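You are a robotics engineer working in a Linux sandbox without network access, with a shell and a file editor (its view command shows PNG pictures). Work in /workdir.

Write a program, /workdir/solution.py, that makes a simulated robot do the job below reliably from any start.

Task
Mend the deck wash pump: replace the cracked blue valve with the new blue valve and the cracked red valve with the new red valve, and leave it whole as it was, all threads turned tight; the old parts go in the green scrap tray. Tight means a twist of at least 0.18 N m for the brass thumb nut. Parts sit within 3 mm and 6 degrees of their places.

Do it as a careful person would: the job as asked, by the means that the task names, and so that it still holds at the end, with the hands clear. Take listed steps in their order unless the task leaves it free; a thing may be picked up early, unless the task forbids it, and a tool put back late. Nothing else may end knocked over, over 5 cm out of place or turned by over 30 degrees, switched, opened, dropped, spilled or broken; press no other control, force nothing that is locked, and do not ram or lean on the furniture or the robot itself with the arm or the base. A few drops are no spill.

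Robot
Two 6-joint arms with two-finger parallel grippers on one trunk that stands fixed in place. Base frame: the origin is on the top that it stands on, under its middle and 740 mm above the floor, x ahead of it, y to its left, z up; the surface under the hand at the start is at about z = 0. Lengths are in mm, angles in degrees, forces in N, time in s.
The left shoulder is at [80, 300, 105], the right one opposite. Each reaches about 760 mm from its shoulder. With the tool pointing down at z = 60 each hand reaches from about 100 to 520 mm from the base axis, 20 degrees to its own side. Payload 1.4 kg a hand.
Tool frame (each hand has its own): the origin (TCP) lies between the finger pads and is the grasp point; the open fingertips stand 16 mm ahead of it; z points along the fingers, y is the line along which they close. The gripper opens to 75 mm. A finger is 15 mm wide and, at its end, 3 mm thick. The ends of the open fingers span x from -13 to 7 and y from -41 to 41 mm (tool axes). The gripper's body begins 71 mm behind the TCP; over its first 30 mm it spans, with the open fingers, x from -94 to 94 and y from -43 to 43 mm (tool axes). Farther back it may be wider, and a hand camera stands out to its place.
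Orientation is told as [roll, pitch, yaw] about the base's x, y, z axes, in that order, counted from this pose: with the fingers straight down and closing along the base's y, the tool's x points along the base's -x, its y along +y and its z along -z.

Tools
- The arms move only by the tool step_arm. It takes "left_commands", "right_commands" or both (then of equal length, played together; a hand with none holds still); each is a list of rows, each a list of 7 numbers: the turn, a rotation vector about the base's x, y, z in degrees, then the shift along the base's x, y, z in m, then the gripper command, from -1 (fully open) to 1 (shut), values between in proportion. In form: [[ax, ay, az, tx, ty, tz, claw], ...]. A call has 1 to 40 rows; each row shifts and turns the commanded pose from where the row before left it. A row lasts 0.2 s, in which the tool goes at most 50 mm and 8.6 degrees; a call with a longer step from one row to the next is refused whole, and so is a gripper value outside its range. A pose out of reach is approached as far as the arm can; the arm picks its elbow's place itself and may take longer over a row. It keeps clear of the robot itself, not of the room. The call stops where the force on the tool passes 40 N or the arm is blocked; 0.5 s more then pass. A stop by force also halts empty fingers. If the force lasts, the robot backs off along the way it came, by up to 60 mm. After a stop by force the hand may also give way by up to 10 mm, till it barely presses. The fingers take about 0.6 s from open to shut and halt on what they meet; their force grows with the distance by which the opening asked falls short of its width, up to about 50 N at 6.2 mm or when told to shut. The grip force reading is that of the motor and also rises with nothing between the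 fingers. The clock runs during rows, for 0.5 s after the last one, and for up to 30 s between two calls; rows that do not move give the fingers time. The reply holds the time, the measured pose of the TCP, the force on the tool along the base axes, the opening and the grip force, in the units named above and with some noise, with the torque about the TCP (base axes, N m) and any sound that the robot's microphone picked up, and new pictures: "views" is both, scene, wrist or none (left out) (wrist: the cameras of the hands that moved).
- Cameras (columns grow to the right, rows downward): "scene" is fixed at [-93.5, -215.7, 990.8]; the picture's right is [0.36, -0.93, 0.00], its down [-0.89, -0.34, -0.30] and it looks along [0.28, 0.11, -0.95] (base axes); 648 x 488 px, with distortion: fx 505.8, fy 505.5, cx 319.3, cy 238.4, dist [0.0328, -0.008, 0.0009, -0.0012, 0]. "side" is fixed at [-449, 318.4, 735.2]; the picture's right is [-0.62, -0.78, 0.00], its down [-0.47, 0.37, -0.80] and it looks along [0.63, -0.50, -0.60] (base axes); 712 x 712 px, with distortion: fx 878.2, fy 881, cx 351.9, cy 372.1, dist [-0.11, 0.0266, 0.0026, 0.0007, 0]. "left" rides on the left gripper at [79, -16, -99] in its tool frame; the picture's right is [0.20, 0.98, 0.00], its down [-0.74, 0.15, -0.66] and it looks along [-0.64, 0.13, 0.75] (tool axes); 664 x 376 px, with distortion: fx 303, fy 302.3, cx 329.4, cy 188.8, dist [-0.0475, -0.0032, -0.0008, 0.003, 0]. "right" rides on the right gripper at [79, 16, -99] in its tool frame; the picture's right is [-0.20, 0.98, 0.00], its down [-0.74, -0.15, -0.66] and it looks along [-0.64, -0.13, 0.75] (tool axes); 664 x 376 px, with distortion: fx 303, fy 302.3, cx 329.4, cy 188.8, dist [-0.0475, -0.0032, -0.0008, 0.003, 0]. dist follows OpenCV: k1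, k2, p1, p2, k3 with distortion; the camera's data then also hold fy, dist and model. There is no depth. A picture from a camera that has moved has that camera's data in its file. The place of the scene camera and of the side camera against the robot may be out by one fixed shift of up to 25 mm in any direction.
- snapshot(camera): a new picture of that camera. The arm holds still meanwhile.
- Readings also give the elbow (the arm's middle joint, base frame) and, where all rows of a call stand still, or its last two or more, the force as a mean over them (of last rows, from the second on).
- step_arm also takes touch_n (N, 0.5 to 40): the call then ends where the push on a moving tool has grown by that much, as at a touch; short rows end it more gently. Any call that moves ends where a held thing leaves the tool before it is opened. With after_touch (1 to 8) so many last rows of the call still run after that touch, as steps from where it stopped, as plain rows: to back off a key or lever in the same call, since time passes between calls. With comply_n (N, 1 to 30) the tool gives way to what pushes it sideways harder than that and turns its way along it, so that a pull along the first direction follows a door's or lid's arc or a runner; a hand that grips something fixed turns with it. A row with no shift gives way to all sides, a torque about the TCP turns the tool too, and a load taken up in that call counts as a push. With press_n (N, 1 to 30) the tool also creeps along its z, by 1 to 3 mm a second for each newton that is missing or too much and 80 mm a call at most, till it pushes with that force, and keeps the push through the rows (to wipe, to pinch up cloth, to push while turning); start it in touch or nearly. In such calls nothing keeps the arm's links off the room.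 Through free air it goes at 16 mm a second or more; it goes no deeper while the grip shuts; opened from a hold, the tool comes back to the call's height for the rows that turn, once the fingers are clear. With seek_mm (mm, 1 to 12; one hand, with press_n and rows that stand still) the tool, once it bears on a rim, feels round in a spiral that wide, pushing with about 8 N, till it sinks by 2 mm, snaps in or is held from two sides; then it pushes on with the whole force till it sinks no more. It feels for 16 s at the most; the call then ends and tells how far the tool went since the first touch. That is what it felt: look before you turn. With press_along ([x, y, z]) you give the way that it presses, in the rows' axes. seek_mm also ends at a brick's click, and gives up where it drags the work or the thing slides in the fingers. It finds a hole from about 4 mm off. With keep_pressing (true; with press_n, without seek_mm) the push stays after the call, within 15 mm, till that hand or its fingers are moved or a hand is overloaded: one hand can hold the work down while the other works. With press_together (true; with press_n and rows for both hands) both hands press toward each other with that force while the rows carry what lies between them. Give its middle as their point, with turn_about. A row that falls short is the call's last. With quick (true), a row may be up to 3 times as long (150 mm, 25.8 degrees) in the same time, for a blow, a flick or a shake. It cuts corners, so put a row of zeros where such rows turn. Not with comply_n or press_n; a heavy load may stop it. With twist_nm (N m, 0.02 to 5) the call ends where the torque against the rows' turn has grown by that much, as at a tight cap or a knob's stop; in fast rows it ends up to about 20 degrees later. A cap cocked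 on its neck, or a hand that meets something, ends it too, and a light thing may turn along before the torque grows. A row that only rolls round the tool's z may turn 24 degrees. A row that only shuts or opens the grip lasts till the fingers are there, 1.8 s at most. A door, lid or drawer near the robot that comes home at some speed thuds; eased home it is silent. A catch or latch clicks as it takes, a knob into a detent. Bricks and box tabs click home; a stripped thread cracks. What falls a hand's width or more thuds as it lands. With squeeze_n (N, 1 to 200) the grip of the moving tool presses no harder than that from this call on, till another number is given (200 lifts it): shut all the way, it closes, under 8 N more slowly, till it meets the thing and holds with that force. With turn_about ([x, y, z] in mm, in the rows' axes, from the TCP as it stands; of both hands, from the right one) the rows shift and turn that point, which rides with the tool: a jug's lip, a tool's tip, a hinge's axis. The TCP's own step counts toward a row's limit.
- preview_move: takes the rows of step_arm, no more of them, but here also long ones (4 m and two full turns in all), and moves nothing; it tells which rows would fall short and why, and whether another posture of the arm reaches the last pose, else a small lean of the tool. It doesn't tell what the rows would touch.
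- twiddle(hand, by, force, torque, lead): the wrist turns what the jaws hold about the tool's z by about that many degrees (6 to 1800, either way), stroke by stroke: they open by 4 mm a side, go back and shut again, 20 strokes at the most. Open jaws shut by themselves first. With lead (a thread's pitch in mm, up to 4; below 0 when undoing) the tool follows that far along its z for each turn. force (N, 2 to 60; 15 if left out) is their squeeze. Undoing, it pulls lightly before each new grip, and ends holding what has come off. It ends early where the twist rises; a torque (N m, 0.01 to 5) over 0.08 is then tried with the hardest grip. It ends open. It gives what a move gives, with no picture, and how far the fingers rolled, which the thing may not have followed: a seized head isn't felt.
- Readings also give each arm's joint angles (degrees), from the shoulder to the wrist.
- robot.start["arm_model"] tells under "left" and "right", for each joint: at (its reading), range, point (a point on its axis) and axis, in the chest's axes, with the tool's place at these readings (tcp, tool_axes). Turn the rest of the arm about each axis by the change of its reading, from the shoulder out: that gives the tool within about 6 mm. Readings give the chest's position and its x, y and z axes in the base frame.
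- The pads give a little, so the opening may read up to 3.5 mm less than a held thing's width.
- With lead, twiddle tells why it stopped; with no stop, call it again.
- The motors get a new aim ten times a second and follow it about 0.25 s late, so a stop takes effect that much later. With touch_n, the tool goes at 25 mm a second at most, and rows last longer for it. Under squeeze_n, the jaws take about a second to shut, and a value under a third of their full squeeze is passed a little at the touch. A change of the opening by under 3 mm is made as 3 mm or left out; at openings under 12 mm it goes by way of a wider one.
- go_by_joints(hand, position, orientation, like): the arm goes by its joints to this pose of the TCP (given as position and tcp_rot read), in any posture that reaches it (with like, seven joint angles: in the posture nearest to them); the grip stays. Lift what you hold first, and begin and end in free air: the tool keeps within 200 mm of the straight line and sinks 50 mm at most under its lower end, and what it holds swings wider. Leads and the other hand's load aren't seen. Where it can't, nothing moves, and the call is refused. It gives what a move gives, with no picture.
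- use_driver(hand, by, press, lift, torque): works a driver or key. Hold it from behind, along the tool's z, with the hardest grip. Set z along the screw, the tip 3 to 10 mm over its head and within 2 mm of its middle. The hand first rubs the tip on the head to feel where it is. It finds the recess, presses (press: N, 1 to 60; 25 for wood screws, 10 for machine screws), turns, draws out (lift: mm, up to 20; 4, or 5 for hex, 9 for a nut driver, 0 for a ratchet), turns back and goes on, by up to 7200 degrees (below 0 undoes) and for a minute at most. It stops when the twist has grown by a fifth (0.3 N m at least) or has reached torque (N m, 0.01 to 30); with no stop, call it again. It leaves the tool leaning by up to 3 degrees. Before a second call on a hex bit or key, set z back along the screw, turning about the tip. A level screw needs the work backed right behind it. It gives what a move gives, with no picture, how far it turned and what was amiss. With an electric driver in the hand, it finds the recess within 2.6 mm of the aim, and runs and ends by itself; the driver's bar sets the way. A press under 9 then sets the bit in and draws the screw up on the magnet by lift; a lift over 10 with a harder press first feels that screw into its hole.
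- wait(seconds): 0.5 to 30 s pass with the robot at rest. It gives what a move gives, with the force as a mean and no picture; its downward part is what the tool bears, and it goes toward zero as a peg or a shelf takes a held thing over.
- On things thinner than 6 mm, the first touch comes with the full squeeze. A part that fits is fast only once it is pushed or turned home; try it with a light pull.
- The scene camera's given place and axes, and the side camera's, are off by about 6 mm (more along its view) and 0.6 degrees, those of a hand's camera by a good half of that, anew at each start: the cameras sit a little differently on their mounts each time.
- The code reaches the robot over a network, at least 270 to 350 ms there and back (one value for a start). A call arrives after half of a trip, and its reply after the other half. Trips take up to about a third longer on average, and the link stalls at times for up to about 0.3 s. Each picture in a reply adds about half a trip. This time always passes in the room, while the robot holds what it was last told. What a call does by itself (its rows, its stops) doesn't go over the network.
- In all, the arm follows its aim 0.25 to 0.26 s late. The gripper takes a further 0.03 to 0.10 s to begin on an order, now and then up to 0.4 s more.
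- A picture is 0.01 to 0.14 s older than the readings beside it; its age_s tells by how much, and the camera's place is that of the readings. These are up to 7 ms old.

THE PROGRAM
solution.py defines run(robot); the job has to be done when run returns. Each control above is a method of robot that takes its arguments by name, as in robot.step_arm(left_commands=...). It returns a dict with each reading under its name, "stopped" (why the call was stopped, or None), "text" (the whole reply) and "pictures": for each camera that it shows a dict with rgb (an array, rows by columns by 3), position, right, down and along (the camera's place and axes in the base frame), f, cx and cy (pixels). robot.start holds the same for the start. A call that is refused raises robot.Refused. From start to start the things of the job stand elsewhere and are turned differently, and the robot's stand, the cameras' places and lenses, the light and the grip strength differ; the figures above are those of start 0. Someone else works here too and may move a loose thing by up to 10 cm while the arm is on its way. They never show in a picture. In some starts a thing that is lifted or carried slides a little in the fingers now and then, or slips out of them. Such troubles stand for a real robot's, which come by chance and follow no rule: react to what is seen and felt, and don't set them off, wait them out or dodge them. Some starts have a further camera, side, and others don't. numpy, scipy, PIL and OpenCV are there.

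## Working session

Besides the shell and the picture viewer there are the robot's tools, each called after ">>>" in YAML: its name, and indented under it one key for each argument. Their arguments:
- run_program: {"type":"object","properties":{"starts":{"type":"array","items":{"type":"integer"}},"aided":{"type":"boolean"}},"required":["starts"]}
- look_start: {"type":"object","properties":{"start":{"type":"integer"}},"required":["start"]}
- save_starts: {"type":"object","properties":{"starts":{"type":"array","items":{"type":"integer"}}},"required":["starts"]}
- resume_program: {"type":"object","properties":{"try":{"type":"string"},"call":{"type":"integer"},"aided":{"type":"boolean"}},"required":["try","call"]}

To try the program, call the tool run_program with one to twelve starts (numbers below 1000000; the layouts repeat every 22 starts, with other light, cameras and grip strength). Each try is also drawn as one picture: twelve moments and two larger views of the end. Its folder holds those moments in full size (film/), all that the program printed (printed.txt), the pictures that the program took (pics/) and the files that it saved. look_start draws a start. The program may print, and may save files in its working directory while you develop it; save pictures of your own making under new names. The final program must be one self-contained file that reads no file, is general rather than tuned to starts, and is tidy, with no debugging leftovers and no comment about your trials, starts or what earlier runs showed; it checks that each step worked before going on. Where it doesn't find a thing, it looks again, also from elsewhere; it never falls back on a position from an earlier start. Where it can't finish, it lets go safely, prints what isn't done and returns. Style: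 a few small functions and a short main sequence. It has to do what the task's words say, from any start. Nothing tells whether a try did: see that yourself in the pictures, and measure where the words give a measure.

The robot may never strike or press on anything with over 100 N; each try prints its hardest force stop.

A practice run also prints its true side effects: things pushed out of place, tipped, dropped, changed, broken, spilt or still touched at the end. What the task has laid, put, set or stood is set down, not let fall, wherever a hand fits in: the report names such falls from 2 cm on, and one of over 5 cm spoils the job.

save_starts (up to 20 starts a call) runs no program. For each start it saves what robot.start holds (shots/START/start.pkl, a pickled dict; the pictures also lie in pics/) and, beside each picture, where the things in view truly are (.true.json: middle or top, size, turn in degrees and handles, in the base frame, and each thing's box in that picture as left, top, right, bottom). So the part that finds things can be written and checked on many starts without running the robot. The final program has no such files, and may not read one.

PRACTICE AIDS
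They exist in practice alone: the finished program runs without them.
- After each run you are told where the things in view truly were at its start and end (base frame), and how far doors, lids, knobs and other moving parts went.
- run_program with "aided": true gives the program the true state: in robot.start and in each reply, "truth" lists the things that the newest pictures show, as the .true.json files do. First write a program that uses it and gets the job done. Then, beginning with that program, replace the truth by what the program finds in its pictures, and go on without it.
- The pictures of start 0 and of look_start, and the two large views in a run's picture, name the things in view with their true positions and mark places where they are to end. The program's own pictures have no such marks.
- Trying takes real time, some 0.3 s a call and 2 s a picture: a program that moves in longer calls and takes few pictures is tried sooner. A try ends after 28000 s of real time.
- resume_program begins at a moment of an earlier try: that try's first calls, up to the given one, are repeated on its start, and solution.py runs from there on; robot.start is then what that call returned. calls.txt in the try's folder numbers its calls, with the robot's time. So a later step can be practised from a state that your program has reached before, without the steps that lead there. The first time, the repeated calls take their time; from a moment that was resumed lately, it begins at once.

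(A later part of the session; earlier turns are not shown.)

```bash
cd /workdir; cat $(ls -d runs/* | tail -1)/out.txt | cut -c1-520
```

```text
  #1 step_ar r  t3.0 p[254.1, -298.1, 184.3] q4 81.9 F[1.0, -0.1, 0.5] Mz 0.03 w75.0/0.0  
  #2 step_ar l  t5.4 p[252.4, 300.9, 182.9] q4 81.7 F[0.5, 0.7, 0.9] Mz -0.05 w75.0/0.0  
  #3 step_ar l  t9.6 p[142.2, 25.6, 200.6] q4 82.9 F[-0.5, 0.9, -1.1] Mz 0.02 w75.0/0.2  
  #4 step_ar l  t10.9 p[142.2, 25.6, 200.7] q4 82.9 F[0.7, 0.8, 0.0] Mz 0.01 w75.0/0.1  
[d001 #5] pump left 0.50 294 [ -1.25  -0.5    3.44  -4.78 -13.72   2.32]
  #6 step_ar l  t14.5 p[163.8, -13.1, 197.9] q4 80.4 F[-0.2, 2.1, -0.3] Mz 0.07 w75.0/0.0  
  #7 step_ar l  t15.7 p[163.8, -13.1, 198.0] q4 80.4 F[0.5, 1.2, -0.8] Mz -0.01 w75.0/0.1  
[d002 #8] pump left 0.52 167 [-0.19 -0.22  0.56 -2.21 -0.38  0.21]
  #9 step_ar l  t20.2 p[148.5, -3.7, 189.8] q4 80.9 F[-0.2, -0.1, 0.9] Mz 0.05 w75.0/0.1  
  #10 step_ar l  t21.4 p[148.7, -3.8, 189.9] q4 80.9 F[-0.2, -0.2, -1.5] Mz -0.02 w75.0/0.0  
[d003 #11] pump left 0.46 273 [-0.38 -0.05  0.13 -0.09 -1.27 -0.21]
  #12 step_ar l  t27.2 p[248.1, 297.9, 186.5] q4 83.0 F[-0.8, 0.3, -0.8] Mz -0.01 w75.0/0.0  
  #13 step_ar r  t30.8 p[146.6, -63.0, 201.7] q4 84.6 F[-0.3, 1.3, 0.4] Mz 0.01 w75.0/0.1  
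  #14 step_ar r  t32.0 p[146.6, -63.0, 201.7] q4 84.6 F[0.8, 0.7, -0.1] Mz 0.0 w75.0/0.0  
[d004 #15] pump right 0.52 315 [ 2.19 -1.93  2.78 -7.73  9.34  2.92]
  #16 step_ar r  t35.7 p[161.8, -30.0, 196.1] q4 82.4 F[-0.5, 0.2, -0.2] Mz 0.03 w75.0/0.1  
  #17 step_ar r  t37.0 p[161.8, -30.0, 196.1] q4 82.4 F[-0.9, 0.6, -0.1] Mz -0.01 w75.0/0.0  
[d005 #18] pump right 0.48 261 [ 0.25  0.    0.06 -1.32  0.36 -0.91]
  #19 step_ar r  t41.8 p[180.6, -49.0, 189.3] q4 83.1 F[1.1, 0.9, 0.3] Mz -0.02 w75.0/0.1  
  #20 step_ar r  t43.0 p[180.6, -49.0, 189.3] q4 83.1 F[0.7, 1.4, 1.1] Mz -0.01 w75.0/0.1  
[d006 #21] pump right 0.58 249 [-0.36 -0.04  0.38  0.42 -1.06  0.76]
  #22 step_ar r  t46.4 p[174.1, -83.1, 165.6] q4 86.0 F[0.0, 0.4, 0.6] Mz 0.03 w42.0/0.1  
  #23 step_ar r  t47.6 p[173.0, -83.4, 165.3] q4 86.0 F[2.1, 0.7, 1.1] Mz 0.03 w42.0/0.1  
  #24 step_ar r  t48.8 p[172.3, -83.7, 165.8] q4 86.0 F[0.7, 0.7, 0.7] Mz 0.01 w42.0/0.0  
[d007 #25] pump right 0.61 392 [ 0.14  0.21  0.1  -1.42  0.47 -0.9 ]
  #26 step_ar r  t51.1 p[170.3, -87.4, 142.9] q4 81.1 F[1.1, 0.9, 0.9] Mz 0.0 w42.0/0.0  
  #27 step_ar r  t52.3 p[170.6, -85.0, 142.4] q4 80.8 F[-0.1, -1.8, 0.1] Mz -0.04 w42.0/0.0  
  #28 step_ar r  t53.5 p[172.7, -84.7, 142.6] q4 80.8 F[-0.7, -1.1, -0.7] Mz -0.02 w42.0/0.1  
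  #29 step_ar r  t54.8 p[172.6, -84.5, 143.4] q4 80.9 F[-0.5, 0.4, 0.0] Mz 0.02 w42.0/0.0  
  #30 step_ar r  t56.0 p[171.6, -84.6, 143.3] q4 81.1 F[-0.4, -0.6, 0.2] Mz -0.02 w42.0/0.1  
[d008 #31] pump right 0.60 394 [-0.1   0.1   0.41 -0.33 -0.56 -0.44]
  #32 step_ar r  t58.0 p[171.5, -85.0, 142.8] q4 81.0 F[0.0, -0.2, -0.1] Mz 0.0 w42.0/0.2  
KEEP n1 at call 32
  #33 twiddle r {'by': -360, 'lead': -1.25, 'force': 20} t103.7 p[171.5, -83.5, 142.6] q4 80.8 F[0.9, -1.1, -0.6] Mz 0.01 w62.7/0.1  fingers rolled: -360.0 | strokes: 4
[d009 #34] pump right 0.57 302 [ 0.06  0.14  0.25 -0.21 -0.43  0.25]
[d010 #34] nut [ -0.08  -0.44  -0.03  58.23  -0.6  123.67] tool [ -0.21  -0.44 150.97  56.77   0.08 139.92]
  #35 twiddle r {'by': -360, 'lead': -1.25, 'force': 20} t152.5 p[171.6, -82.7, 141.7] q4 80.9 F[0.6, 0.4, 0.0] Mz 0.03 w62.4/0.0  fingers rolled: -360.0 | strokes: 4
[d011 #36] pump right 0.60 341 [-0.14  0.11  0.1  -0.42 -0.73 -0.12]
[d012 #36] nut [ -0.19  -0.34  -0.04  58.29   0.13 124.31] tool [ -0.62  -1.14 149.18  55.85   0.7  139.28]
  #37 twiddle r {'by': -360, 'lead': -1.25, 'force': 20} t216.4 p[170.0, -86.1, 141.9] q4 80.5 F[0.7, -0.1, 0.5] Mz 0.01 w74.9/0.0  fingers rolled: -360.0 | strokes: 4
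[d013 #38] pump right 0.59 311 [ 0.    0.2  -0.08 -0.62 -1.23  0.11]
[d014 #38] nut [ -0.15  -0.18  -0.02  57.93   0.35 125.18] tool [ -0.54  -2.32 147.83  59.3   -0.17 139.46]
  #39 twiddle r {'by': -360, 'lead': -1.25, 'force': 20} t279.5 p[169.1, -85.7, 142.6] q4 81.2 F[-0.8, -0.9, -0.4] Mz 0.02 w75.0/0.1  fingers rolled: -360.0 | strokes: 4
[d015 #40] pump right 0.50 269 [-0.05 -0.07 -0.08 -0.45 -0.78  0.72]
[d016 #40] nut [ -0.23  -0.17   0.04  58.1    0.02 125.39] tool [ -1.01  -2.5  146.05  58.8   -1.3  139.39]
```

```bash
cd /workdir; ls; ls dev runs; cat solution.py; cat dev/head.py
```

```text
dev
pics
runs
shots
solution.py
start0
view
dev:
__pycache__
a_geo.py
b_model.py
c_view.py
d_find.py
dbg.py
dims.py
e_cal.py
f_arm.py
fitarm.py
fitfinger.py
fitpump.py
head.py
kin.py
lib.py
mont.py
rect.py
sfm.py
sfm_004_start0.pkl
sfm_004_start1.pkl
sfm_004_start4.pkl
state_n1.pkl
t_cal.py
t_scene.py
tab.py
tri0.py
true_004_start0.pkl
true_004_start1.pkl
true_004_start4.pkl

runs:
003_start0
004_start0
004_start1
004_start4
005_start1
005_start4
006_start1
exec(open('/workdir/dev/head.py').read())
def run(robot):
    robot=Rec(robot)
    b=Bench(robot,find_pump(View(robot.start['pictures']['scene'])).pose)
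    home(b.right); home(b.left); calib(b.left); home(b.left); calib(b.right)
    a=b.right; P=b.calibration.pump(); n=apply(P,(58,0,140.5))
    a.opening=42
    a.settle(a.eased(pointing_down(n+(0,0,22),a.bearing(n))))
    P=a.sight_pump(a.look(),WHOLE); n=apply(P,(58,0,140.5))
    a.settle(pointing_down(n,a.bearing(n)))
    P=a.sight_pump(a.look(),WHOLE); n=apply(P,(58,0,140.5))
    a.settle(pointing_down(n,a.bearing(n)))
    keep('n1',b)
    for i in range(4):
        b.call('twiddle',hand='right',by=-360,lead=-1.25,force=20)
        v=a.look(); P=a.sight_pump(v,COVERED)
        f=search(v,NUT,[P@shift(58,0,122+z) for z in range(0,12,2)],spread(1,1,1,1,1,5),4,[(COVERED,P)])[0]
        DEBUG(v,f'nut {to_twist(inv(P)@f.pose)} tool {to_twist(inv(P)@a.pose@TOOL_DOWN)}',(NUT,f.pose))
        if 'off' in b.reply['text']: break
for f in('a_geo','b_model','c_view','d_find','e_cal','f_arm','dbg'): exec(compile(open(f'/workdir/dev/{f}.py').read(),f,'exec'))
def home(arm):
    arm.move(*arm.swing(arm.leaned(pointing_down(arm.joints.foot+(190,0,185),0),10)))
def calib(arm):
    for k,(back,z,yaw) in enumerate(((50,200,0),(10,195,-40),(25,190,40))):
        c=arm.bench.calibration.pump()[:3,3]; b=arm.bearing(c)
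        p=c-back*turn(z=b+yaw)[:3,0]+(0,0,z)
        arm.move(*arm.swing(arm.eased(pointing_down(p,b+yaw),4))); arm.send(arm.still(2))
        v=arm.look()
        if k<2: arm.sight_fingers(v)
        arm.sight_pump(v,WHOLE,wide=True)
```

```bash
cd /workdir/dev; cat a_geo.py b_model.py c_view.py
```

```text
import functools
from collections import Counter

import cv2
import numpy as np
from scipy.optimize import least_squares
from scipy.spatial import ConvexHull
from scipy.spatial.transform import Rotation

# ---------------------------------------------------------------- poses

inv, norm = np.linalg.inv, np.linalg.norm
UP = np.array([0.0, 0.0, 1.0])
TOOL_DOWN = np.diag([-1.0, 1.0, -1.0, 1.0])


def pose_of(position=(0, 0, 0), rotation=np.eye(3)):
    pose = np.eye(4)
    pose[:3, :3], pose[:3, 3] = rotation, position
    return pose


def shift(x=0, y=0, z=0):
    return pose_of((x, y, z))


def turn(x=0, y=0, z=0):
    return pose_of(rotation=Rotation.from_rotvec((x, y, z), degrees=True).as_matrix())


def from_twist(twist):
    """The pose for a rotation vector (degrees) followed by a shift (mm)."""
    return shift(*twist[3:]) @ turn(*twist[:3])


def to_twist(pose):
    return np.concatenate([Rotation.from_matrix(pose[..., :3, :3]).as_rotvec(degrees=True), pose[..., :3, 3]], -1)


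def apply(pose, points):
    return np.asarray(points, float) @ pose[:3, :3].T + pose[:3, 3]


def heading(vector):
    return np.degrees(np.arctan2(vector[1], vector[0]))


def wrap(angle, period=360):
    return (angle + period / 2) % period - period / 2


def tilt(pose):
    return np.degrees(np.arccos(np.clip(pose[2, 2], -1, 1)))


def spread(*sigmas):
    return np.diag(np.square(np.array(sigmas, float)))


# ---------------------------------------------------------------- shapes

def prism(half_x, half_y, radius, z0, z1, bevel=0.0):
    """The corners of an upright box with rounded vertical edges and a bevelled top."""
    steps = 8 if radius > 4 else 5
    angles = np.radians((np.arange(4 * steps) + 0.5) * 90 / steps)
    ring = np.c_[np.cos(angles), np.sin(angles)]
    core = np.sign(ring) * (half_x - radius, half_y - radius)
    levels = [(radius, z0)] + [(radius - bevel * (1 - np.cos(a)), z1 - bevel * (1 - np.sin(a)))
                               for a in np.radians([0, 30, 60, 90] if bevel else [0])]
    return np.vstack([np.c_[core + ring * r, np.full(len(ring), z)] for r, z in levels])


def cylinder(radius, z0, z1, bevel=0.0):
    return prism(radius, radius, radius, z0, z1, bevel)


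def hexagon(radius, z0, z1):
    angles = np.radians(np.arange(6) * 60)
    return np.array([(radius * np.cos(a), radius * np.sin(a), z) for a in angles for z in (z0, z1)])


class Shape:
    """Convex solids, with points along their edges and along rings drawn on their level faces."""

    def __init__(self, solids, rings=(), plain=(), seamless=False):
        self.corners = [np.array(s, float) for s in [*solids, *plain]]
        hulls = [ConvexHull(c) for c in self.corners]
        self.planes = [np.unique(h.equations.round(4), axis=0) for h in hulls]
        edges = [(*h.points[np.delete(h.simplices[i], k)], h.equations[i, :3], h.equations[j, :3], False)
                 for h in hulls[:len(solids)] for i, near in enumerate(h.neighbors) for k, j in enumerate(near)
                 if j > i and h.equations[i, :3] @ h.equations[j, :3] < 0.99999]
        seams = Counter(corner for c in self.corners for corner in set(map(tuple, c)))
        edges = [e for e in edges
                 if not (seamless and e[0][2] == e[1][2] and seams[tuple(e[0])] > 1 and seams[tuple(e[1])] > 1)]
        for x, y, z, radius in rings:
            ring = cylinder(radius, z, z) + (x, y, 0)
            edges += [(a, b, UP, UP, True) for a, b in zip(ring[:len(ring) // 2], np.roll(ring[:len(ring) // 2], 1, 0))]
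        rows = []
        for a, b, first, second, marked in edges:
            count = int(np.ceil(norm(b - a) / 2))
            sharp = marked or (first @ second < 0.6 and not seamless)
            rows += [np.r_[a + (b - a) * (i + 0.5) / count, (b - a) / count, first, second, sharp] for i in range(count)]
        self.rows = np.array(rows).reshape(-1, 13)

    def outline(self, eye):
        """The edge points, and their steps along the edge, that face an eye at this place."""
        sight = eye - self.rows[:, :3]
        first, second = ((sight * self.rows[:, k:k + 3]).sum(1) > 0 for k in (6, 9))
        rows = self.rows[(first != second) | (first & (self.rows[:, 12] > 0))]
        return rows[:, :3], rows[:, 3:6]

    def hides(self, points, eye, margin):
        """Which points the solids, grown by the margin, hide from the eye."""
        hidden = np.zeros(len(points), bool)
        for planes in self.planes:
            start = points @ planes[:, :3].T + planes[:, 3] - margin
            rate = (eye - points) @ planes[:, :3].T + 1e-9
            crossing = -start / rate
            enter = np.where(rate < 0, crossing, 0).max(1, initial=0)
            hidden |= enter < np.where(rate > 0, crossing, 1).min(1, initial=1)
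        return hidden


# ---------------------------------------------------------------- the things, each in its own frame (mm)

STUD_X, BODY_TOP, HEAD_TOP, STUD_TOP, NUT_HEIGHT = 58.0, 100.0, 122.0, 129.0, 15.3
PORT_X, PORT_Y, PORT_Z = 23.0, -46.0, 88.6
BODY_SOLIDS = [prism(73.9, 34.05, 6.2, 77, BODY_TOP), prism(69.5, 52.1, 0.3, 8.4, 8.6), cylinder(34.2, 8.6, 77),
               *[apply(shift(x, 0, PORT_Z) @ turn(x=90), cylinder(7.6, 34, 56.8)) for x in (-PORT_X, PORT_X)]]
HEAD_SOLIDS = [prism(73.85, 27.85, 6, 0, 22), cylinder(16.7, 22, 40, bevel=1.5)]
BODY = Shape(BODY_SOLIDS)
HEAD = Shape(HEAD_SOLIDS)
NUT = Shape([cylinder(13.55, 6, NUT_HEIGHT)], rings=[(0, 0, NUT_HEIGHT, 3.46)])
WHOLE = Shape(BODY_SOLIDS + [s + (0, 0, BODY_TOP) for s in HEAD_SOLIDS]
              + [NUT.corners[0] + (x, 0, HEAD_TOP) for x in (-STUD_X, STUD_X)],
              rings=[(x, 0, HEAD_TOP + NUT_HEIGHT, 3.46) for x in (-STUD_X, STUD_X)])
COVERED = Shape(BODY_SOLIDS + [s + (0, 0, BODY_TOP) for s in HEAD_SOLIDS])

# A finger's cross sections in the tool frame: z, near x, far x, inner y, outer y.
FINGER = [(14.4, 6.2, -4.7, 0, 2.7), (0, 6.3, -17.7, 0, 5.3), (-12.5, 6.5, -29, 0.8, 7.4), (-48, 6.5, -61, 3, 22)]


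@functools.lru_cache(None)
def fingers(opening):
    """The gripper at this opening, in the tool frame."""
    solids, plain = [], [prism(36, 70, 1, -95, -64) + (-20, 0, 0)]
    for side in (-1, 1):
        cuts = [[(x, side * (y + opening / 2), z) for x, y in ((near, inner), (near, outer), (far, inner), (far, inner + 1))]
                for z, near, far, inner, outer in FINGER]
        solids += [a + b for a, b in zip(cuts, cuts[1:])]
        plain.append([(x, side * (y + opening / 2), z) for x in (7, -60) for y in (3, 24) for z in (-48, -70)])
    return Shape(solids, plain=plain, seamless=True)


OPEN = 75.0
# ---------------------------------------------------------------- pictures

class View:
    """An undistorted picture with its camera's pose and the things known to stand in the way."""

    def __init__(self, picture):
        self.lens = np.array([[picture["f"], 0, picture["cx"]],
                              [0, picture.get("fy", picture["f"]), picture["cy"]], [0, 0, 1]], float)
        self.size = picture["rgb"].shape[1::-1]
        maps = cv2.initUndistortRectifyMap(self.lens, np.array(picture.get("dist", np.zeros(5)), float), None,
                                           self.lens, self.size, cv2.CV_32FC1)
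        self.rgb = cv2.remap(np.ascontiguousarray(picture["rgb"]), *maps, cv2.INTER_CUBIC, borderMode=cv2.BORDER_REPLICATE)
        self.smooth = cv2.GaussianBlur(self.rgb.astype(np.float32), (0, 0), 0.6)
        axes = Rotation.from_matrix(np.c_[picture["right"], picture["down"], picture["along"]]).as_matrix()
        self.told = self.camera = pose_of(picture["position"], axes)
        self.blockers = []

    def project(self, points):
        local = apply(inv(self.camera), points)
        return (local / np.maximum(local[..., 2:], 1e-3)) @ self.lens[:2].T

    def at_height(self, pixel, z):
        ray = self.camera[:3, :3] @ inv(self.lens) @ np.r_[pixel, 1]
        return self.camera[:3, 3] + ray * (z - self.camera[2, 3]) / min(ray[2], -1e-3)

    def mask(self, colour):
        """Where the picture has this colour."""
        red, green, blue = np.log(cv2.GaussianBlur(self.smooth, (0, 0), 0.6) + 6).transpose(2, 0, 1)
        warm, yellow = red - green, green - blue
        return {"red": (warm > 0.48) & (yellow < 0.1 + 0.4 * warm) & (yellow > -0.2),
                "blue": (warm < -0.12) & (yellow < -0.22) & (warm + yellow < -0.45),
                "green": (warm < -0.07) & (yellow > 0.03) & (green > 3.6),
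                "brass": (warm > -0.1) & (warm < 0.5) & (yellow > 0.62)}[colour]

    def blobs(self, colour, z):
        """The patches of this colour as (place at the height z, area in square mm), largest first."""
        _, _, stats, middles = cv2.connectedComponentsWithStats(self.mask(colour).astype(np.uint8))
        found = []
        for area, middle in zip(stats[1:, 4], middles[1:]):
            place = self.at_height(middle, z)
            if area >= 5:
                found.append((place, area * (apply(inv(self.camera), place)[2] / self.lens[0, 0]) ** 2))
        return sorted(found, key=lambda blob: -blob[1])

    def sees(self, points, others=(), margin=-0.3):
        """Which points lie in the picture and are hidden neither by the blockers nor by the others."""
        pixels = self.project(points)
        seen = np.all((pixels > 4) & (pixels < np.array(self.size) - 5), 1)
        for things, grow in ((others, margin), (self.blockers, 1.2)):
            for shape, pose in things:
                back = inv(pose)
                seen[seen] = ~shape.hides(apply(back, points[seen]), apply(back, self.camera[:3, 3]), grow)
        return seen

    def contour(self, shape, pose, others):
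        """The shape's visible edge points (in its own frame), their pixels, normals and weights."""
        points, steps = shape.outline(apply(inv(pose), self.camera[:3, 3]))
        seen = self.sees(apply(pose, points), [(shape, pose), *others])
        points, steps = points[seen], steps[seen]
        pixels = self.project(apply(pose, points))
        along = self.project(apply(pose, points + steps)) - pixels
        length = norm(along, axis=1) + 1e-9
        return points, pixels, along[:, ::-1] * (1, -1) / length[:, None], np.minimum(length / 4, 1.5)

    def nearest_edges(self, pixels, normals, reach):
        """How far along each normal the likeliest edge lies, and how clear (0 to 1) it is."""
        steps = np.arange(-reach - 1.5, reach + 1.6, 0.5)
        line = pixels[:, None] + normals[:, None] * steps[:, None]
        side = normals[:, None, ::-1] * (1, -1)
        left, middle, right = (cv2.remap(self.smooth, (line + k * side).astype(np.float32), None, cv2.INTER_LINEAR,
                                         borderMode=cv2.BORDER_REPLICATE) for k in (-1, 0, 1))
        profile = (left + middle + right) / 3
        across = norm(profile[:, 2:] - profile[:, :-2], axis=2)
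        along = norm(right - left, axis=2)[:, 2:-2] / 2
        before, here, after = across[:, :-2], across[:, 1:-1], across[:, 2:]
        clear = np.maximum(here - along, 0) / (4 + 0.04 * profile[:, 2:-2].mean(2))
        clear = np.where((here >= before) & (here > after), clear ** 2 / (1 + clear ** 2), 0)
        best = np.arange(len(pixels)), np.argmax(clear * here ** 0.3 * np.exp(-(steps[2:-2] / reach) ** 2), 1)
        fraction = (before - after)[best] / np.minimum((before - 2 * here + after)[best], -1e-6) / 2
        return steps[2:-2][best[1]] + 0.5 * np.clip(fraction, -1, 1), clear[best]

    def direction_maps(self, slack):
        """For eight directions, how clear an edge that faces that way is within the slack of each pixel."""
        soft = cv2.GaussianBlur(self.smooth, (0, 0), 0.7)
        dx, dy = (cv2.Sobel(soft, -1, *order) / 8 for order in ((1, 0), (0, 1)))
        xx, yy, xy = (dx * dx).sum(2), (dy * dy).sum(2), (dx * dy).sum(2)
        angle, power = np.arctan2(2 * xy, xx - yy) / 2, (xx + yy) / (4 + 0.04 * soft.mean(2)) ** 2
        maps = [(power / (1 + power) * np.cos(angle - k * np.pi / 8) ** 8).astype(np.float32) for k in range(8)]
        near = [cv2.dilate(m, np.ones((2 * slack + 1,) * 2)) for m in maps]
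        return [cv2.GaussianBlur(m, (0, 0), 0.4 * slack) - 0.7 * cv2.blur(m, (10 * slack + 5,) * 2) for m in near]


class Fit:
    """A shape's pose found in a picture, the information in it, and the share and amount of edge that agrees."""

    def __init__(self, pose, information=np.zeros((6, 6)), share=0.0, amount=0.0):
        self.pose, self.information, self.share, self.amount = pose, information, share, amount


def refine(view, shape, guess, covariance, others=(), reaches=(5, 3, 2, 1.5), start=None):
    """Pull the shape's edges onto the picture's, held to the guess by its covariance (a twist in its own frame)."""
    pose, prior = guess if start is None else start, inv(covariance)
    for reach in reaches:
        points, pixels, normals, length = view.contour(shape, pose, others)
        if len(points) < 8:
            return Fit(guess)
        offsets, clear = view.nearest_edges(pixels, normals, reach)
        targets = pixels + normals * offsets[:, None]
        for _ in range(3):
            relative = inv(view.camera) @ pose
            local = apply(relative, points)
            flat = local[:, :2] / local[:, 2:]
            errors = ((targets - flat * view.lens.diagonal()[:2] - view.lens[:2, 2]) * normals).sum(1)
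            pull = normals * view.lens.diagonal()[:2] / local[:, 2:]
            pull = np.c_[pull, -(pull * flat).sum(1)] @ relative[:3, :3]
            slope = np.c_[np.radians(np.cross(points, pull)), pull]
            agree = clear / (1 + (errors / (0.5 * reach)) ** 2) ** 2
            weighted = slope.T * agree * length / (0.6 * reach) ** 2
            information = weighted @ slope
            step = np.linalg.solve(information + prior, weighted @ errors - prior @ to_twist(inv(guess) @ pose))
            pose = pose @ from_twist(step)
    amount = (agree * length).sum()
    return Fit(pose, information, amount / length.sum(), amount)


def search(view, shape, guesses, covariance, radius, others=(), slack=2, tries=4):
    """Slide each guess's outline over the picture by up to the radius (px); the refined best matches, best first."""
    pad = radius + 5
    maps = [np.pad(m, pad) for m in view.direction_maps(slack)]
    found = []
    for guess in guesses:
        _, pixels, normals, length = view.contour(shape, guess, others)
        if len(pixels) < 8:
            continue
        picks = np.searchsorted(np.cumsum(length), (np.arange(120) + 0.5) / 120 * length.sum())
        bins = np.round(np.arctan2(normals[picks, 1], normals[picks, 0]) * 8 / np.pi).astype(int) % 8
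        score = sum(maps[b][v:v + 2 * radius + 1:slack, u:u + 2 * radius + 1:slack]
                    for b, (u, v) in zip(bins, np.round(pixels[picks]).astype(int) + 5))
        row, column = np.unravel_index(score.argmax(), score.shape)
        found.append((score.max(), guess, pixels.mean(0), np.array([column, row]) * slack - radius))
    fits = []
    for _, guess, middle, slide in sorted(found, key=lambda f: -f[0])[:tries]:
        start = slid(view, guess, covariance, middle, slide)
        fits.append(refine(view, shape, start, covariance, others, (2 * slack + 2, 4, 3, 2, 1.5)))
    return sorted(fits, key=lambda f: -f.share * f.amount) or [Fit(guesses[0])]


def slid(view, pose, covariance, middle, slide):
    """The likeliest change of the pose that moves its picture, round the middle pixel, by the slide."""
    depth = apply(inv(view.camera), pose[:3, 3])[2]
    pixels = middle + 25 * np.array([(1, 0), (-1, 0), (0, 1), (0, -1)])
    points = apply(inv(pose) @ view.camera, np.c_[pixels, np.ones(4)] @ inv(view.lens).T * depth)

    def misfit(twist):
        moved = view.project(apply(pose @ from_twist(twist), points))
        return np.r_[(moved - pixels - slide).ravel(), np.linalg.solve(np.linalg.cholesky(covariance), twist)]

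    return pose @ from_twist(least_squares(misfit, np.zeros(6), max_nfev=6).x)
```

```bash
cd /workdir/dev; cat d_find.py e_cal.py f_arm.py dbg.py
```

```text
def find_pump(view):
    """The whole pump's fit in a distant picture, tried at each likely pair of hose ports or of nuts."""
    def spots(colour, z):
        return [place for place, area in view.blobs(colour, z) if 60 < area < 1200 and norm(place[:2]) < 450]

    pairs = [(a, b, PORT_Y) for a in spots("red", PORT_Z) for b in spots("blue", PORT_Z) if abs(norm(a - b) - 2 * PORT_X) < 12]
    nuts = spots("brass", HEAD_TOP + 12)
    pairs += [(a, b, 0) for a in nuts for b in nuts if abs(norm(a - b) - 2 * STUD_X) < 12]
    guesses = [shift(*(a + b)[:2] / 2) @ turn(z=heading(a - b) + flip) @ shift(y=-y) for a, b, y in pairs
               for flip in ((0, 180) if y else (0,))]
    guesses = [g @ turn(z=yaw) for g in guesses for yaw in (-5, 0, 5)] or [np.eye(4)]
    return search(view, WHOLE, guesses, spread(0.3, 0.3, 5, 15, 15, 1), 12, slack=1, tries=6)[0]


# ---------------------------------------------------------------- where the hands truly are

class Joints:
    """An arm's kinematics in the base frame."""

    def __init__(self, model, chest):
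        self.used = [i for i, axis in enumerate(model["axis"]) if any(axis)]
        self.at, self.range, axes, points = (np.array(model[key], float)[self.used] for key in ("at", "range", "axis", "point"))
        axes, points = axes / norm(axes, axis=1, keepdims=True), points + chest
        self.foot = points[0] * (1, 1, 0)
        self.tool = pose_of(model["tcp"] + chest, Rotation.from_matrix(np.transpose(model["tool_axes"])).as_matrix())
        self.screws = np.zeros((6, 4, 4))
        self.screws[:, :3, :3], self.screws[:, :3, 3] = np.cross(np.eye(3), axes[:, None]), np.cross(points, axes)

    def forward(self, angles):
        turns = np.radians(angles - self.at)[..., None, None]
        moves = np.eye(4) + np.sin(turns) * self.screws + (1 - np.cos(turns)) * (self.screws @ self.screws)
        return functools.reduce(np.matmul, np.moveaxis(moves, -3, 0)) @ self.tool

    def bent(self, angles, errors):
        """The tool's true pose at these readings, given six joint offsets and the sag of three joints."""
        pose = self.forward(angles)
        reach = (norm(pose[..., :2, 3] - self.foot[:2], axis=-1) - 280) / 100
        lean = (180 - angles[..., 1:4].sum(-1)) / 20
        true = angles + errors[:6]
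        true[..., 1:4] += np.stack([reach, reach, lean], -1) * errors[6:9]
        return self.forward(true)

    def correction(self, angles, errors):
        return self.bent(angles, errors) @ inv(self.forward(angles))

    def solve(self, pose, errors):
        """The readings at which the tool truly has this pose, or None."""
        angles = self.at.copy()
        angles[0] += heading(pose[:3, 3] - self.foot) * self.screws[0, 1, 0]
        for _ in range(25):
            misses = to_twist(inv(pose) @ self.bent(angles + np.vstack([np.zeros(6), np.eye(6) * 0.01]), errors))
            if norm(misses[0]) < 0.01:
                return angles
            step = np.linalg.lstsq((misses[1:] - misses[0]).T / 0.01, -misses[0], rcond=None)[0]
            angles += step * min(1, 30 / np.abs(step).max())
        return None


class Calibration:
    """Both arms' joint errors and camera mounts and the pump's place, fitted to all hand pictures so far."""

    MEAN = np.array([0] * 6 + [0.15, 0.1, 0] + [0] * 6, float)
    SIGMA = np.array([2, 0.8, 0.9, 2.5, 2, 3, 0.1, 0.1, 0.1, 0.25, 0.25, 0.25, 3, 3, 3])
    PLAY = spread(0.1, 0.1, 0.12, 0.35, 0.35, 0.3)

    def __init__(self, joints, pump):
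        self.joints, self.sightings = joints, []
        self.values, self.mean = np.tile(self.MEAN, 2), np.tile(self.MEAN, 2)
        self.sigma = np.tile(self.SIGMA, 2)
        self.covariance = spread(*self.sigma)
        self.move_pump(pump, 15)

    def move_pump(self, pose, doubt):
        """Give the pump a new place, so that earlier pictures no longer bear on it."""
        start, sigma = [heading(pose[:, 0]), *pose[:2, 3]], [doubt / 5, doubt, doubt]
        self.values, self.mean, self.sigma = np.r_[self.values, start], np.r_[self.mean, start], np.r_[self.sigma, sigma]
        self.covariance = np.pad(self.covariance, (0, 3))
        self.covariance[-3:, -3:] = spread(*sigma)

    def errors(self, side, values=None):
        return (self.values if values is None else values)[15 * (side == "left"):][:15]

    def pump(self, values=None, slot=None):
        yaw, x, y = (self.values if values is None else values)[slot or len(self.values) - 3:][:3]
        return shift(x, y) @ turn(z=yaw)

    def camera(self, side, angles, told, values=None):
        errors = self.errors(side, values)
        return self.joints[side].correction(angles, errors) @ told @ from_twist(errors[9:])

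    def slopes(self, function):
        """A function of the values and its derivatives by them."""
        here = function(self.values)
        return here, np.array([function(self.values + d) - here for d in np.eye(len(self.values)) * 1e-3]).T / 1e-3

    def expect(self, side, angles, told, tool):
        """The covariance of the pump's pose in a new picture, and the part of it that is the joints' play."""
        seen = inv(inv(self.camera(side, angles, told)) @ self.pump())
        _, slope = self.slopes(lambda v: to_twist(seen @ inv(self.camera(side, angles, told, v)) @ self.pump(v)))
        offset = inv(tool) @ self.pump()
        lever = np.array([to_twist(inv(offset) @ from_twist(d) @ offset) for d in np.eye(6) * 1e-3]).T / 1e-3
        play = lever @ self.PLAY @ lever.T
        return slope @ self.covariance @ slope.T + play, play

    def add(self, side, angles, told, tool, seen, covariance):
        """Take in the pump's pose in the camera, or the gripper's where its read pose is given as the tool."""
        weight = np.linalg.cholesky(inv(covariance)).T
        self.sightings.append((side, 0 if tool is not None else len(self.values) - 3, angles, told,
                               np.eye(4) if tool is None else tool, inv(seen), weight))
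        groups = [(*key, *map(np.array, zip(*(s[2:] for s in self.sightings if s[:2] == key))))
                  for key in {s[:2] for s in self.sightings}]

        def misfit(values):
            parts = [(values - self.mean) / self.sigma]
            for side, slot, angles, told, tool, unseen, weight in groups:
                if slot:
                    expected = inv(self.camera(side, angles, told, values)) @ self.pump(values, slot)
                else:
                    expected = inv(told @ from_twist(self.errors(side, values)[9:])) @ tool
                scaled = np.einsum("nij,nj->ni", weight, to_twist(unseen @ expected))
                parts.append((scaled / (1 + (scaled ** 2).sum(1, keepdims=True) / 25) ** 0.25).ravel())
            return np.concatenate(parts)

        for _ in range(8):
            here, slope = self.slopes(misfit)
            self.covariance = inv(slope.T @ slope)
            step = self.covariance @ slope.T @ here
            self.values = self.values - step
            if np.abs(step).max() < 0.03:
                break


# ---------------------------------------------------------------- moving

class Trouble(Exception):
    """A step of the job that could not be done."""


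def pointing_down(position, yaw):
    """The tool upright at this place, with its camera looking toward the yaw."""
    return shift(*position) @ turn(z=yaw) @ TOOL_DOWN


class Arm:
    """One arm, moved and read in true poses."""

    def __init__(self, bench, side):
        self.bench, self.side, self.joints = bench, side, bench.calibration.joints[side]
        self.opening, self.looks = OPEN, 0

    def reading(self, name):
        return self.bench.reply[f"{self.side}_{name}"]

    @property
    def angles(self):
        return np.array(self.reading("joint angles"))[self.joints.used]

    @property
    def told(self):
        rotation = Rotation.from_euler("xyz", self.reading("tcp_rot"), degrees=True).as_matrix()
        return pose_of(self.reading("position"), rotation) @ TOOL_DOWN

    @property
    def errors(self):
        return self.bench.calibration.errors(self.side)

    @property
    def pose(self):
        return self.joints.correction(self.angles, self.errors) @ self.told

    def bearing(self, place):
        return heading(place[:2] - self.joints.foot[:2])

    def slack(self, pose):
        """By how many degrees the joints stay inside their ranges at this pose."""
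        angles = self.joints.solve(pose, self.errors)
        return -90 if angles is None else min(*(angles - self.joints.range[:, 0]), *(self.joints.range[:, 1] - angles))

    def leaned(self, pose, angle, pivot=None):
        """The pose with the fingers swung outward by the angle, about the pivot or the TCP."""
        frame = shift(*pose[:3, 3] if pivot is None else pivot) @ turn(z=self.bearing(pose[:, 3]))
        return frame @ turn(y=-angle) @ inv(frame) @ pose

    def eased(self, pose, slack=2.0, pivot=None):
        """The pose, leaned outward as little as the wrist's range needs."""
        for _ in range(6):
            angles = self.joints.solve(pose, self.errors)
            excess = 0 if angles is None else angles[3] - self.joints.range[3, 1] + slack
            if excess < 0.1:
                break
            pose = self.leaned(pose, excess, pivot)
        return pose

    def rows(self, poses, step):
        """Rows that lead from the present reading through these true poses."""
        rows, here, claw = [], self.told, 1 - 2 * self.opening / OPEN
        for pose in poses:
            angles = self.joints.solve(pose, self.errors)
            goal = inv(self.joints.correction(self.angles if angles is None else angles, self.errors)) @ pose
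            rotation, way = to_twist(goal @ inv(here))[:3], goal[:3, 3] - here[:3, 3]
            count = int(max(norm(way) / step, norm(rotation) / 8) + 1)
            rows += [[*map(float, rotation / count), *map(float, way / count / 1000), claw]] * count
            here = goal
        return rows

    def send(self, rows, **options):
        for first in range(0, len(rows), 40):
            reply = self.bench.call("step_arm", **{f"{self.side}_commands": rows[first:first + 40]}, **options)
            if reply["stopped"]:
                break
        return reply["stopped"]

    def still(self, count=1):
        return [[0.0] * 6 + [1 - 2 * self.opening / OPEN]] * count

    def move(self, *poses, step=25, **options):
        """Go straight through the poses; why the arm stopped short, or None."""
        return self.send(self.rows(poses, step) + self.still(), **options)

    def settle(self, pose, within=0.4, step=12):
        """Go to the pose and take up what the soft joints leave over."""
        for _ in range(5):
            stopped = self.move(pose, step=step)
            miss = to_twist(inv(pose) @ self.pose)
            if stopped or norm(miss[3:]) + norm(miss[:3]) * 0.7 < within + 0.2:
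                break
        return stopped

    def swing(self, goal):
        """Poses on an arc round the arm's foot from here to the goal."""
        ends = [self.pose, goal]
        bearings = [self.bearing(p[:, 3]) for p in ends]
        first, last = (inv(shift(*self.joints.foot) @ turn(z=b)) @ p for b, p in zip(bearings, ends))
        twist, count = to_twist(inv(first) @ last), int(abs(bearings[1] - bearings[0]) / 12) + 1
        return [self.eased(shift(*self.joints.foot) @ turn(z=np.interp(t, (0, 1), bearings)) @ first @ from_twist(twist * t))
                for t in np.arange(1, count + 1) / count]

    def grip(self, opening, **options):
        self.opening = opening
        self.send(self.still(), **options)
        return self.reading("grip_width")

    def look(self):
        """A picture from the hand camera, with the gripper as its blocker."""
        view = View(self.bench.call("snapshot", camera=self.side)["pictures"][self.side])
        self.aim(view)
        return view

    def aim(self, view):
        view.camera = self.bench.calibration.camera(self.side, self.angles, view.told)
        view.blockers = [(fingers(round(self.reading("grip_width"))), self.pose)]

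    def sight_fingers(self, view):
        """Learn from the open fingers how the camera sits on the hand."""
        (shape, tool), view.blockers = view.blockers[0], []
        fit = search(view, shape, [tool], spread(0.3, 0.3, 0.3, 3, 3, 3), 22, tries=1)[0]
        if fit.share > 0.5:
            self.bench.calibration.add(self.side, self.angles, view.told, self.told, inv(view.camera) @ fit.pose,
                                       inv(fit.information) + spread(0.2, 0.2, 0.2, 0.4, 0.2, 0.4))
        self.aim(view)

    def sight_pump(self, view, shape, others=(), wide=False):
        """The pump's pose in this picture, which also refines the calibration; None if it isn't seen."""
        calibration = self.bench.calibration
        covariance, play = calibration.expect(self.side, self.angles, view.told, self.pose)
        guess = calibration.pump()
        if wide:
            twists = np.random.default_rng(0).multivariate_normal(np.zeros(6), covariance, 40)
            fit = search(view, shape, [guess] + [guess @ from_twist(t) for t in twists], covariance, 70, others)[0]
        else:
            fit = search(view, shape, [guess], 2 * covariance, 8, others)[0]
        DEBUG(view, f"pump {self.side} {fit.share:.2f} {fit.amount:.0f} {to_twist(inv(self.pose) @ guess @ inv(fit.pose) @ self.pose)}", (shape, fit.pose), *others)
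        if fit.share < 0.3 or fit.amount < 40:
            return None
        seen = inv(view.camera) @ fit.pose
        calibration.add(self.side, self.angles, view.told, None, seen, inv(fit.information + 1e-4 * np.eye(6)) + play)
        self.aim(view)
        return view.camera @ seen


class Bench:
    """The robot with its two arms and what it has learnt about itself."""

    def __init__(self, robot, pump):
        self.robot, self.reply = robot, dict(robot.start)
        chest = np.array(self.reply["chest position"])
        self.calibration = Calibration({s: Joints(self.reply["arm_model"][s], chest) for s in ("right", "left")}, pump)
        self.right, self.left = Arm(self, "right"), Arm(self, "left")

    def call(self, tool, **arguments):
        reply = getattr(self.robot, tool)(**arguments)
        self.reply.update(reply)
        return reply


import sys; sys.path.insert(0,'/workdir/dev')
import lib,pickle,os
np.set_printoptions(precision=2,suppress=True,linewidth=200)
LOG=open('out.txt','w',buffering=1); NCALL=[0]; NPIC=[0]
def log(*a): print(*a,file=LOG)
class Rec:
    def __init__(s,robot): s.r=robot; s.start=robot.start; s.Refused=robot.Refused; s.f=open('log.pkl','wb'); s.put('start',{},robot.start)
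    def put(s,n,k,r): pickle.dump((n,k,r),s.f); s.f.flush()
    def __getattr__(s,n):
        def f(**k):
            r=getattr(s.r,n)(**k); s.put(n,k,r); NCALL[0]+=1
            h=k.get('hand') or ('left' if 'left_commands' in k else 'right'); o={a:b for a,b in k.items() if 'commands' not in a and a!='hand'}
            if n!='snapshot' and h+'_position' in r: log(f"  #{NCALL[0]} {n[:7]} {h[0]} {o or ''} t{r['time_s']} p{r[h+'_position']} q4 {r[h+'_joint angles'][4]} F{r[h+'_ft_force']} Mz {r[h+'_wrist_torque'][2]} w{r[h+'_grip_width']}/{r[h+'_grip_force']}",r['stopped'] or '',lib.extra(r)[:330])
            return r
        return f
def DEBUG(view,text,*items):
    NPIC[0]+=1; log(f'[d{NPIC[0]:03d} #{NCALL[0]}]',text); os.makedirs('dbg',exist_ok=True); s=2
    im=cv2.resize((255*(view.rgb/255.)**.75).astype(np.uint8),None,fx=s,fy=s,interpolation=cv2.INTER_CUBIC)
    for k,(sh,po) in enumerate(items):
        _,px,_,_=view.contour(sh,po,items[:k]+items[k+1:])
        for u,v in px: cv2.circle(im,(int(round(((u+.5)*s-.5)*16)),int(round(((v+.5)*s-.5)*16))),10,(0,255,0) if k==0 else (255,0,255),-1,cv2.LINE_AA,4)
    cv2.imwrite(f'dbg/d{NPIC[0]:03d}.jpg',im[...,::-1],[cv2.IMWRITE_JPEG_QUALITY,90])
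def keep(name,b):
    pickle.dump(({k:v for k,v in b.calibration.__dict__.items() if k!='joints'},b.reply['arm_model'],b.right.opening,b.left.opening),open(f'/workdir/dev/state_{name}.pkl','wb')); log('KEEP',name,'at call',NCALL[0])
def restore(name,robot):
    c,am,r,l=pickle.load(open(f'/workdir/dev/state_{name}.pkl','rb')); robot.start['arm_model']=am
    b=Bench(robot,np.eye(4)); b.calibration.__dict__.update(c); b.right.opening=r; b.left.opening=l; return b
```

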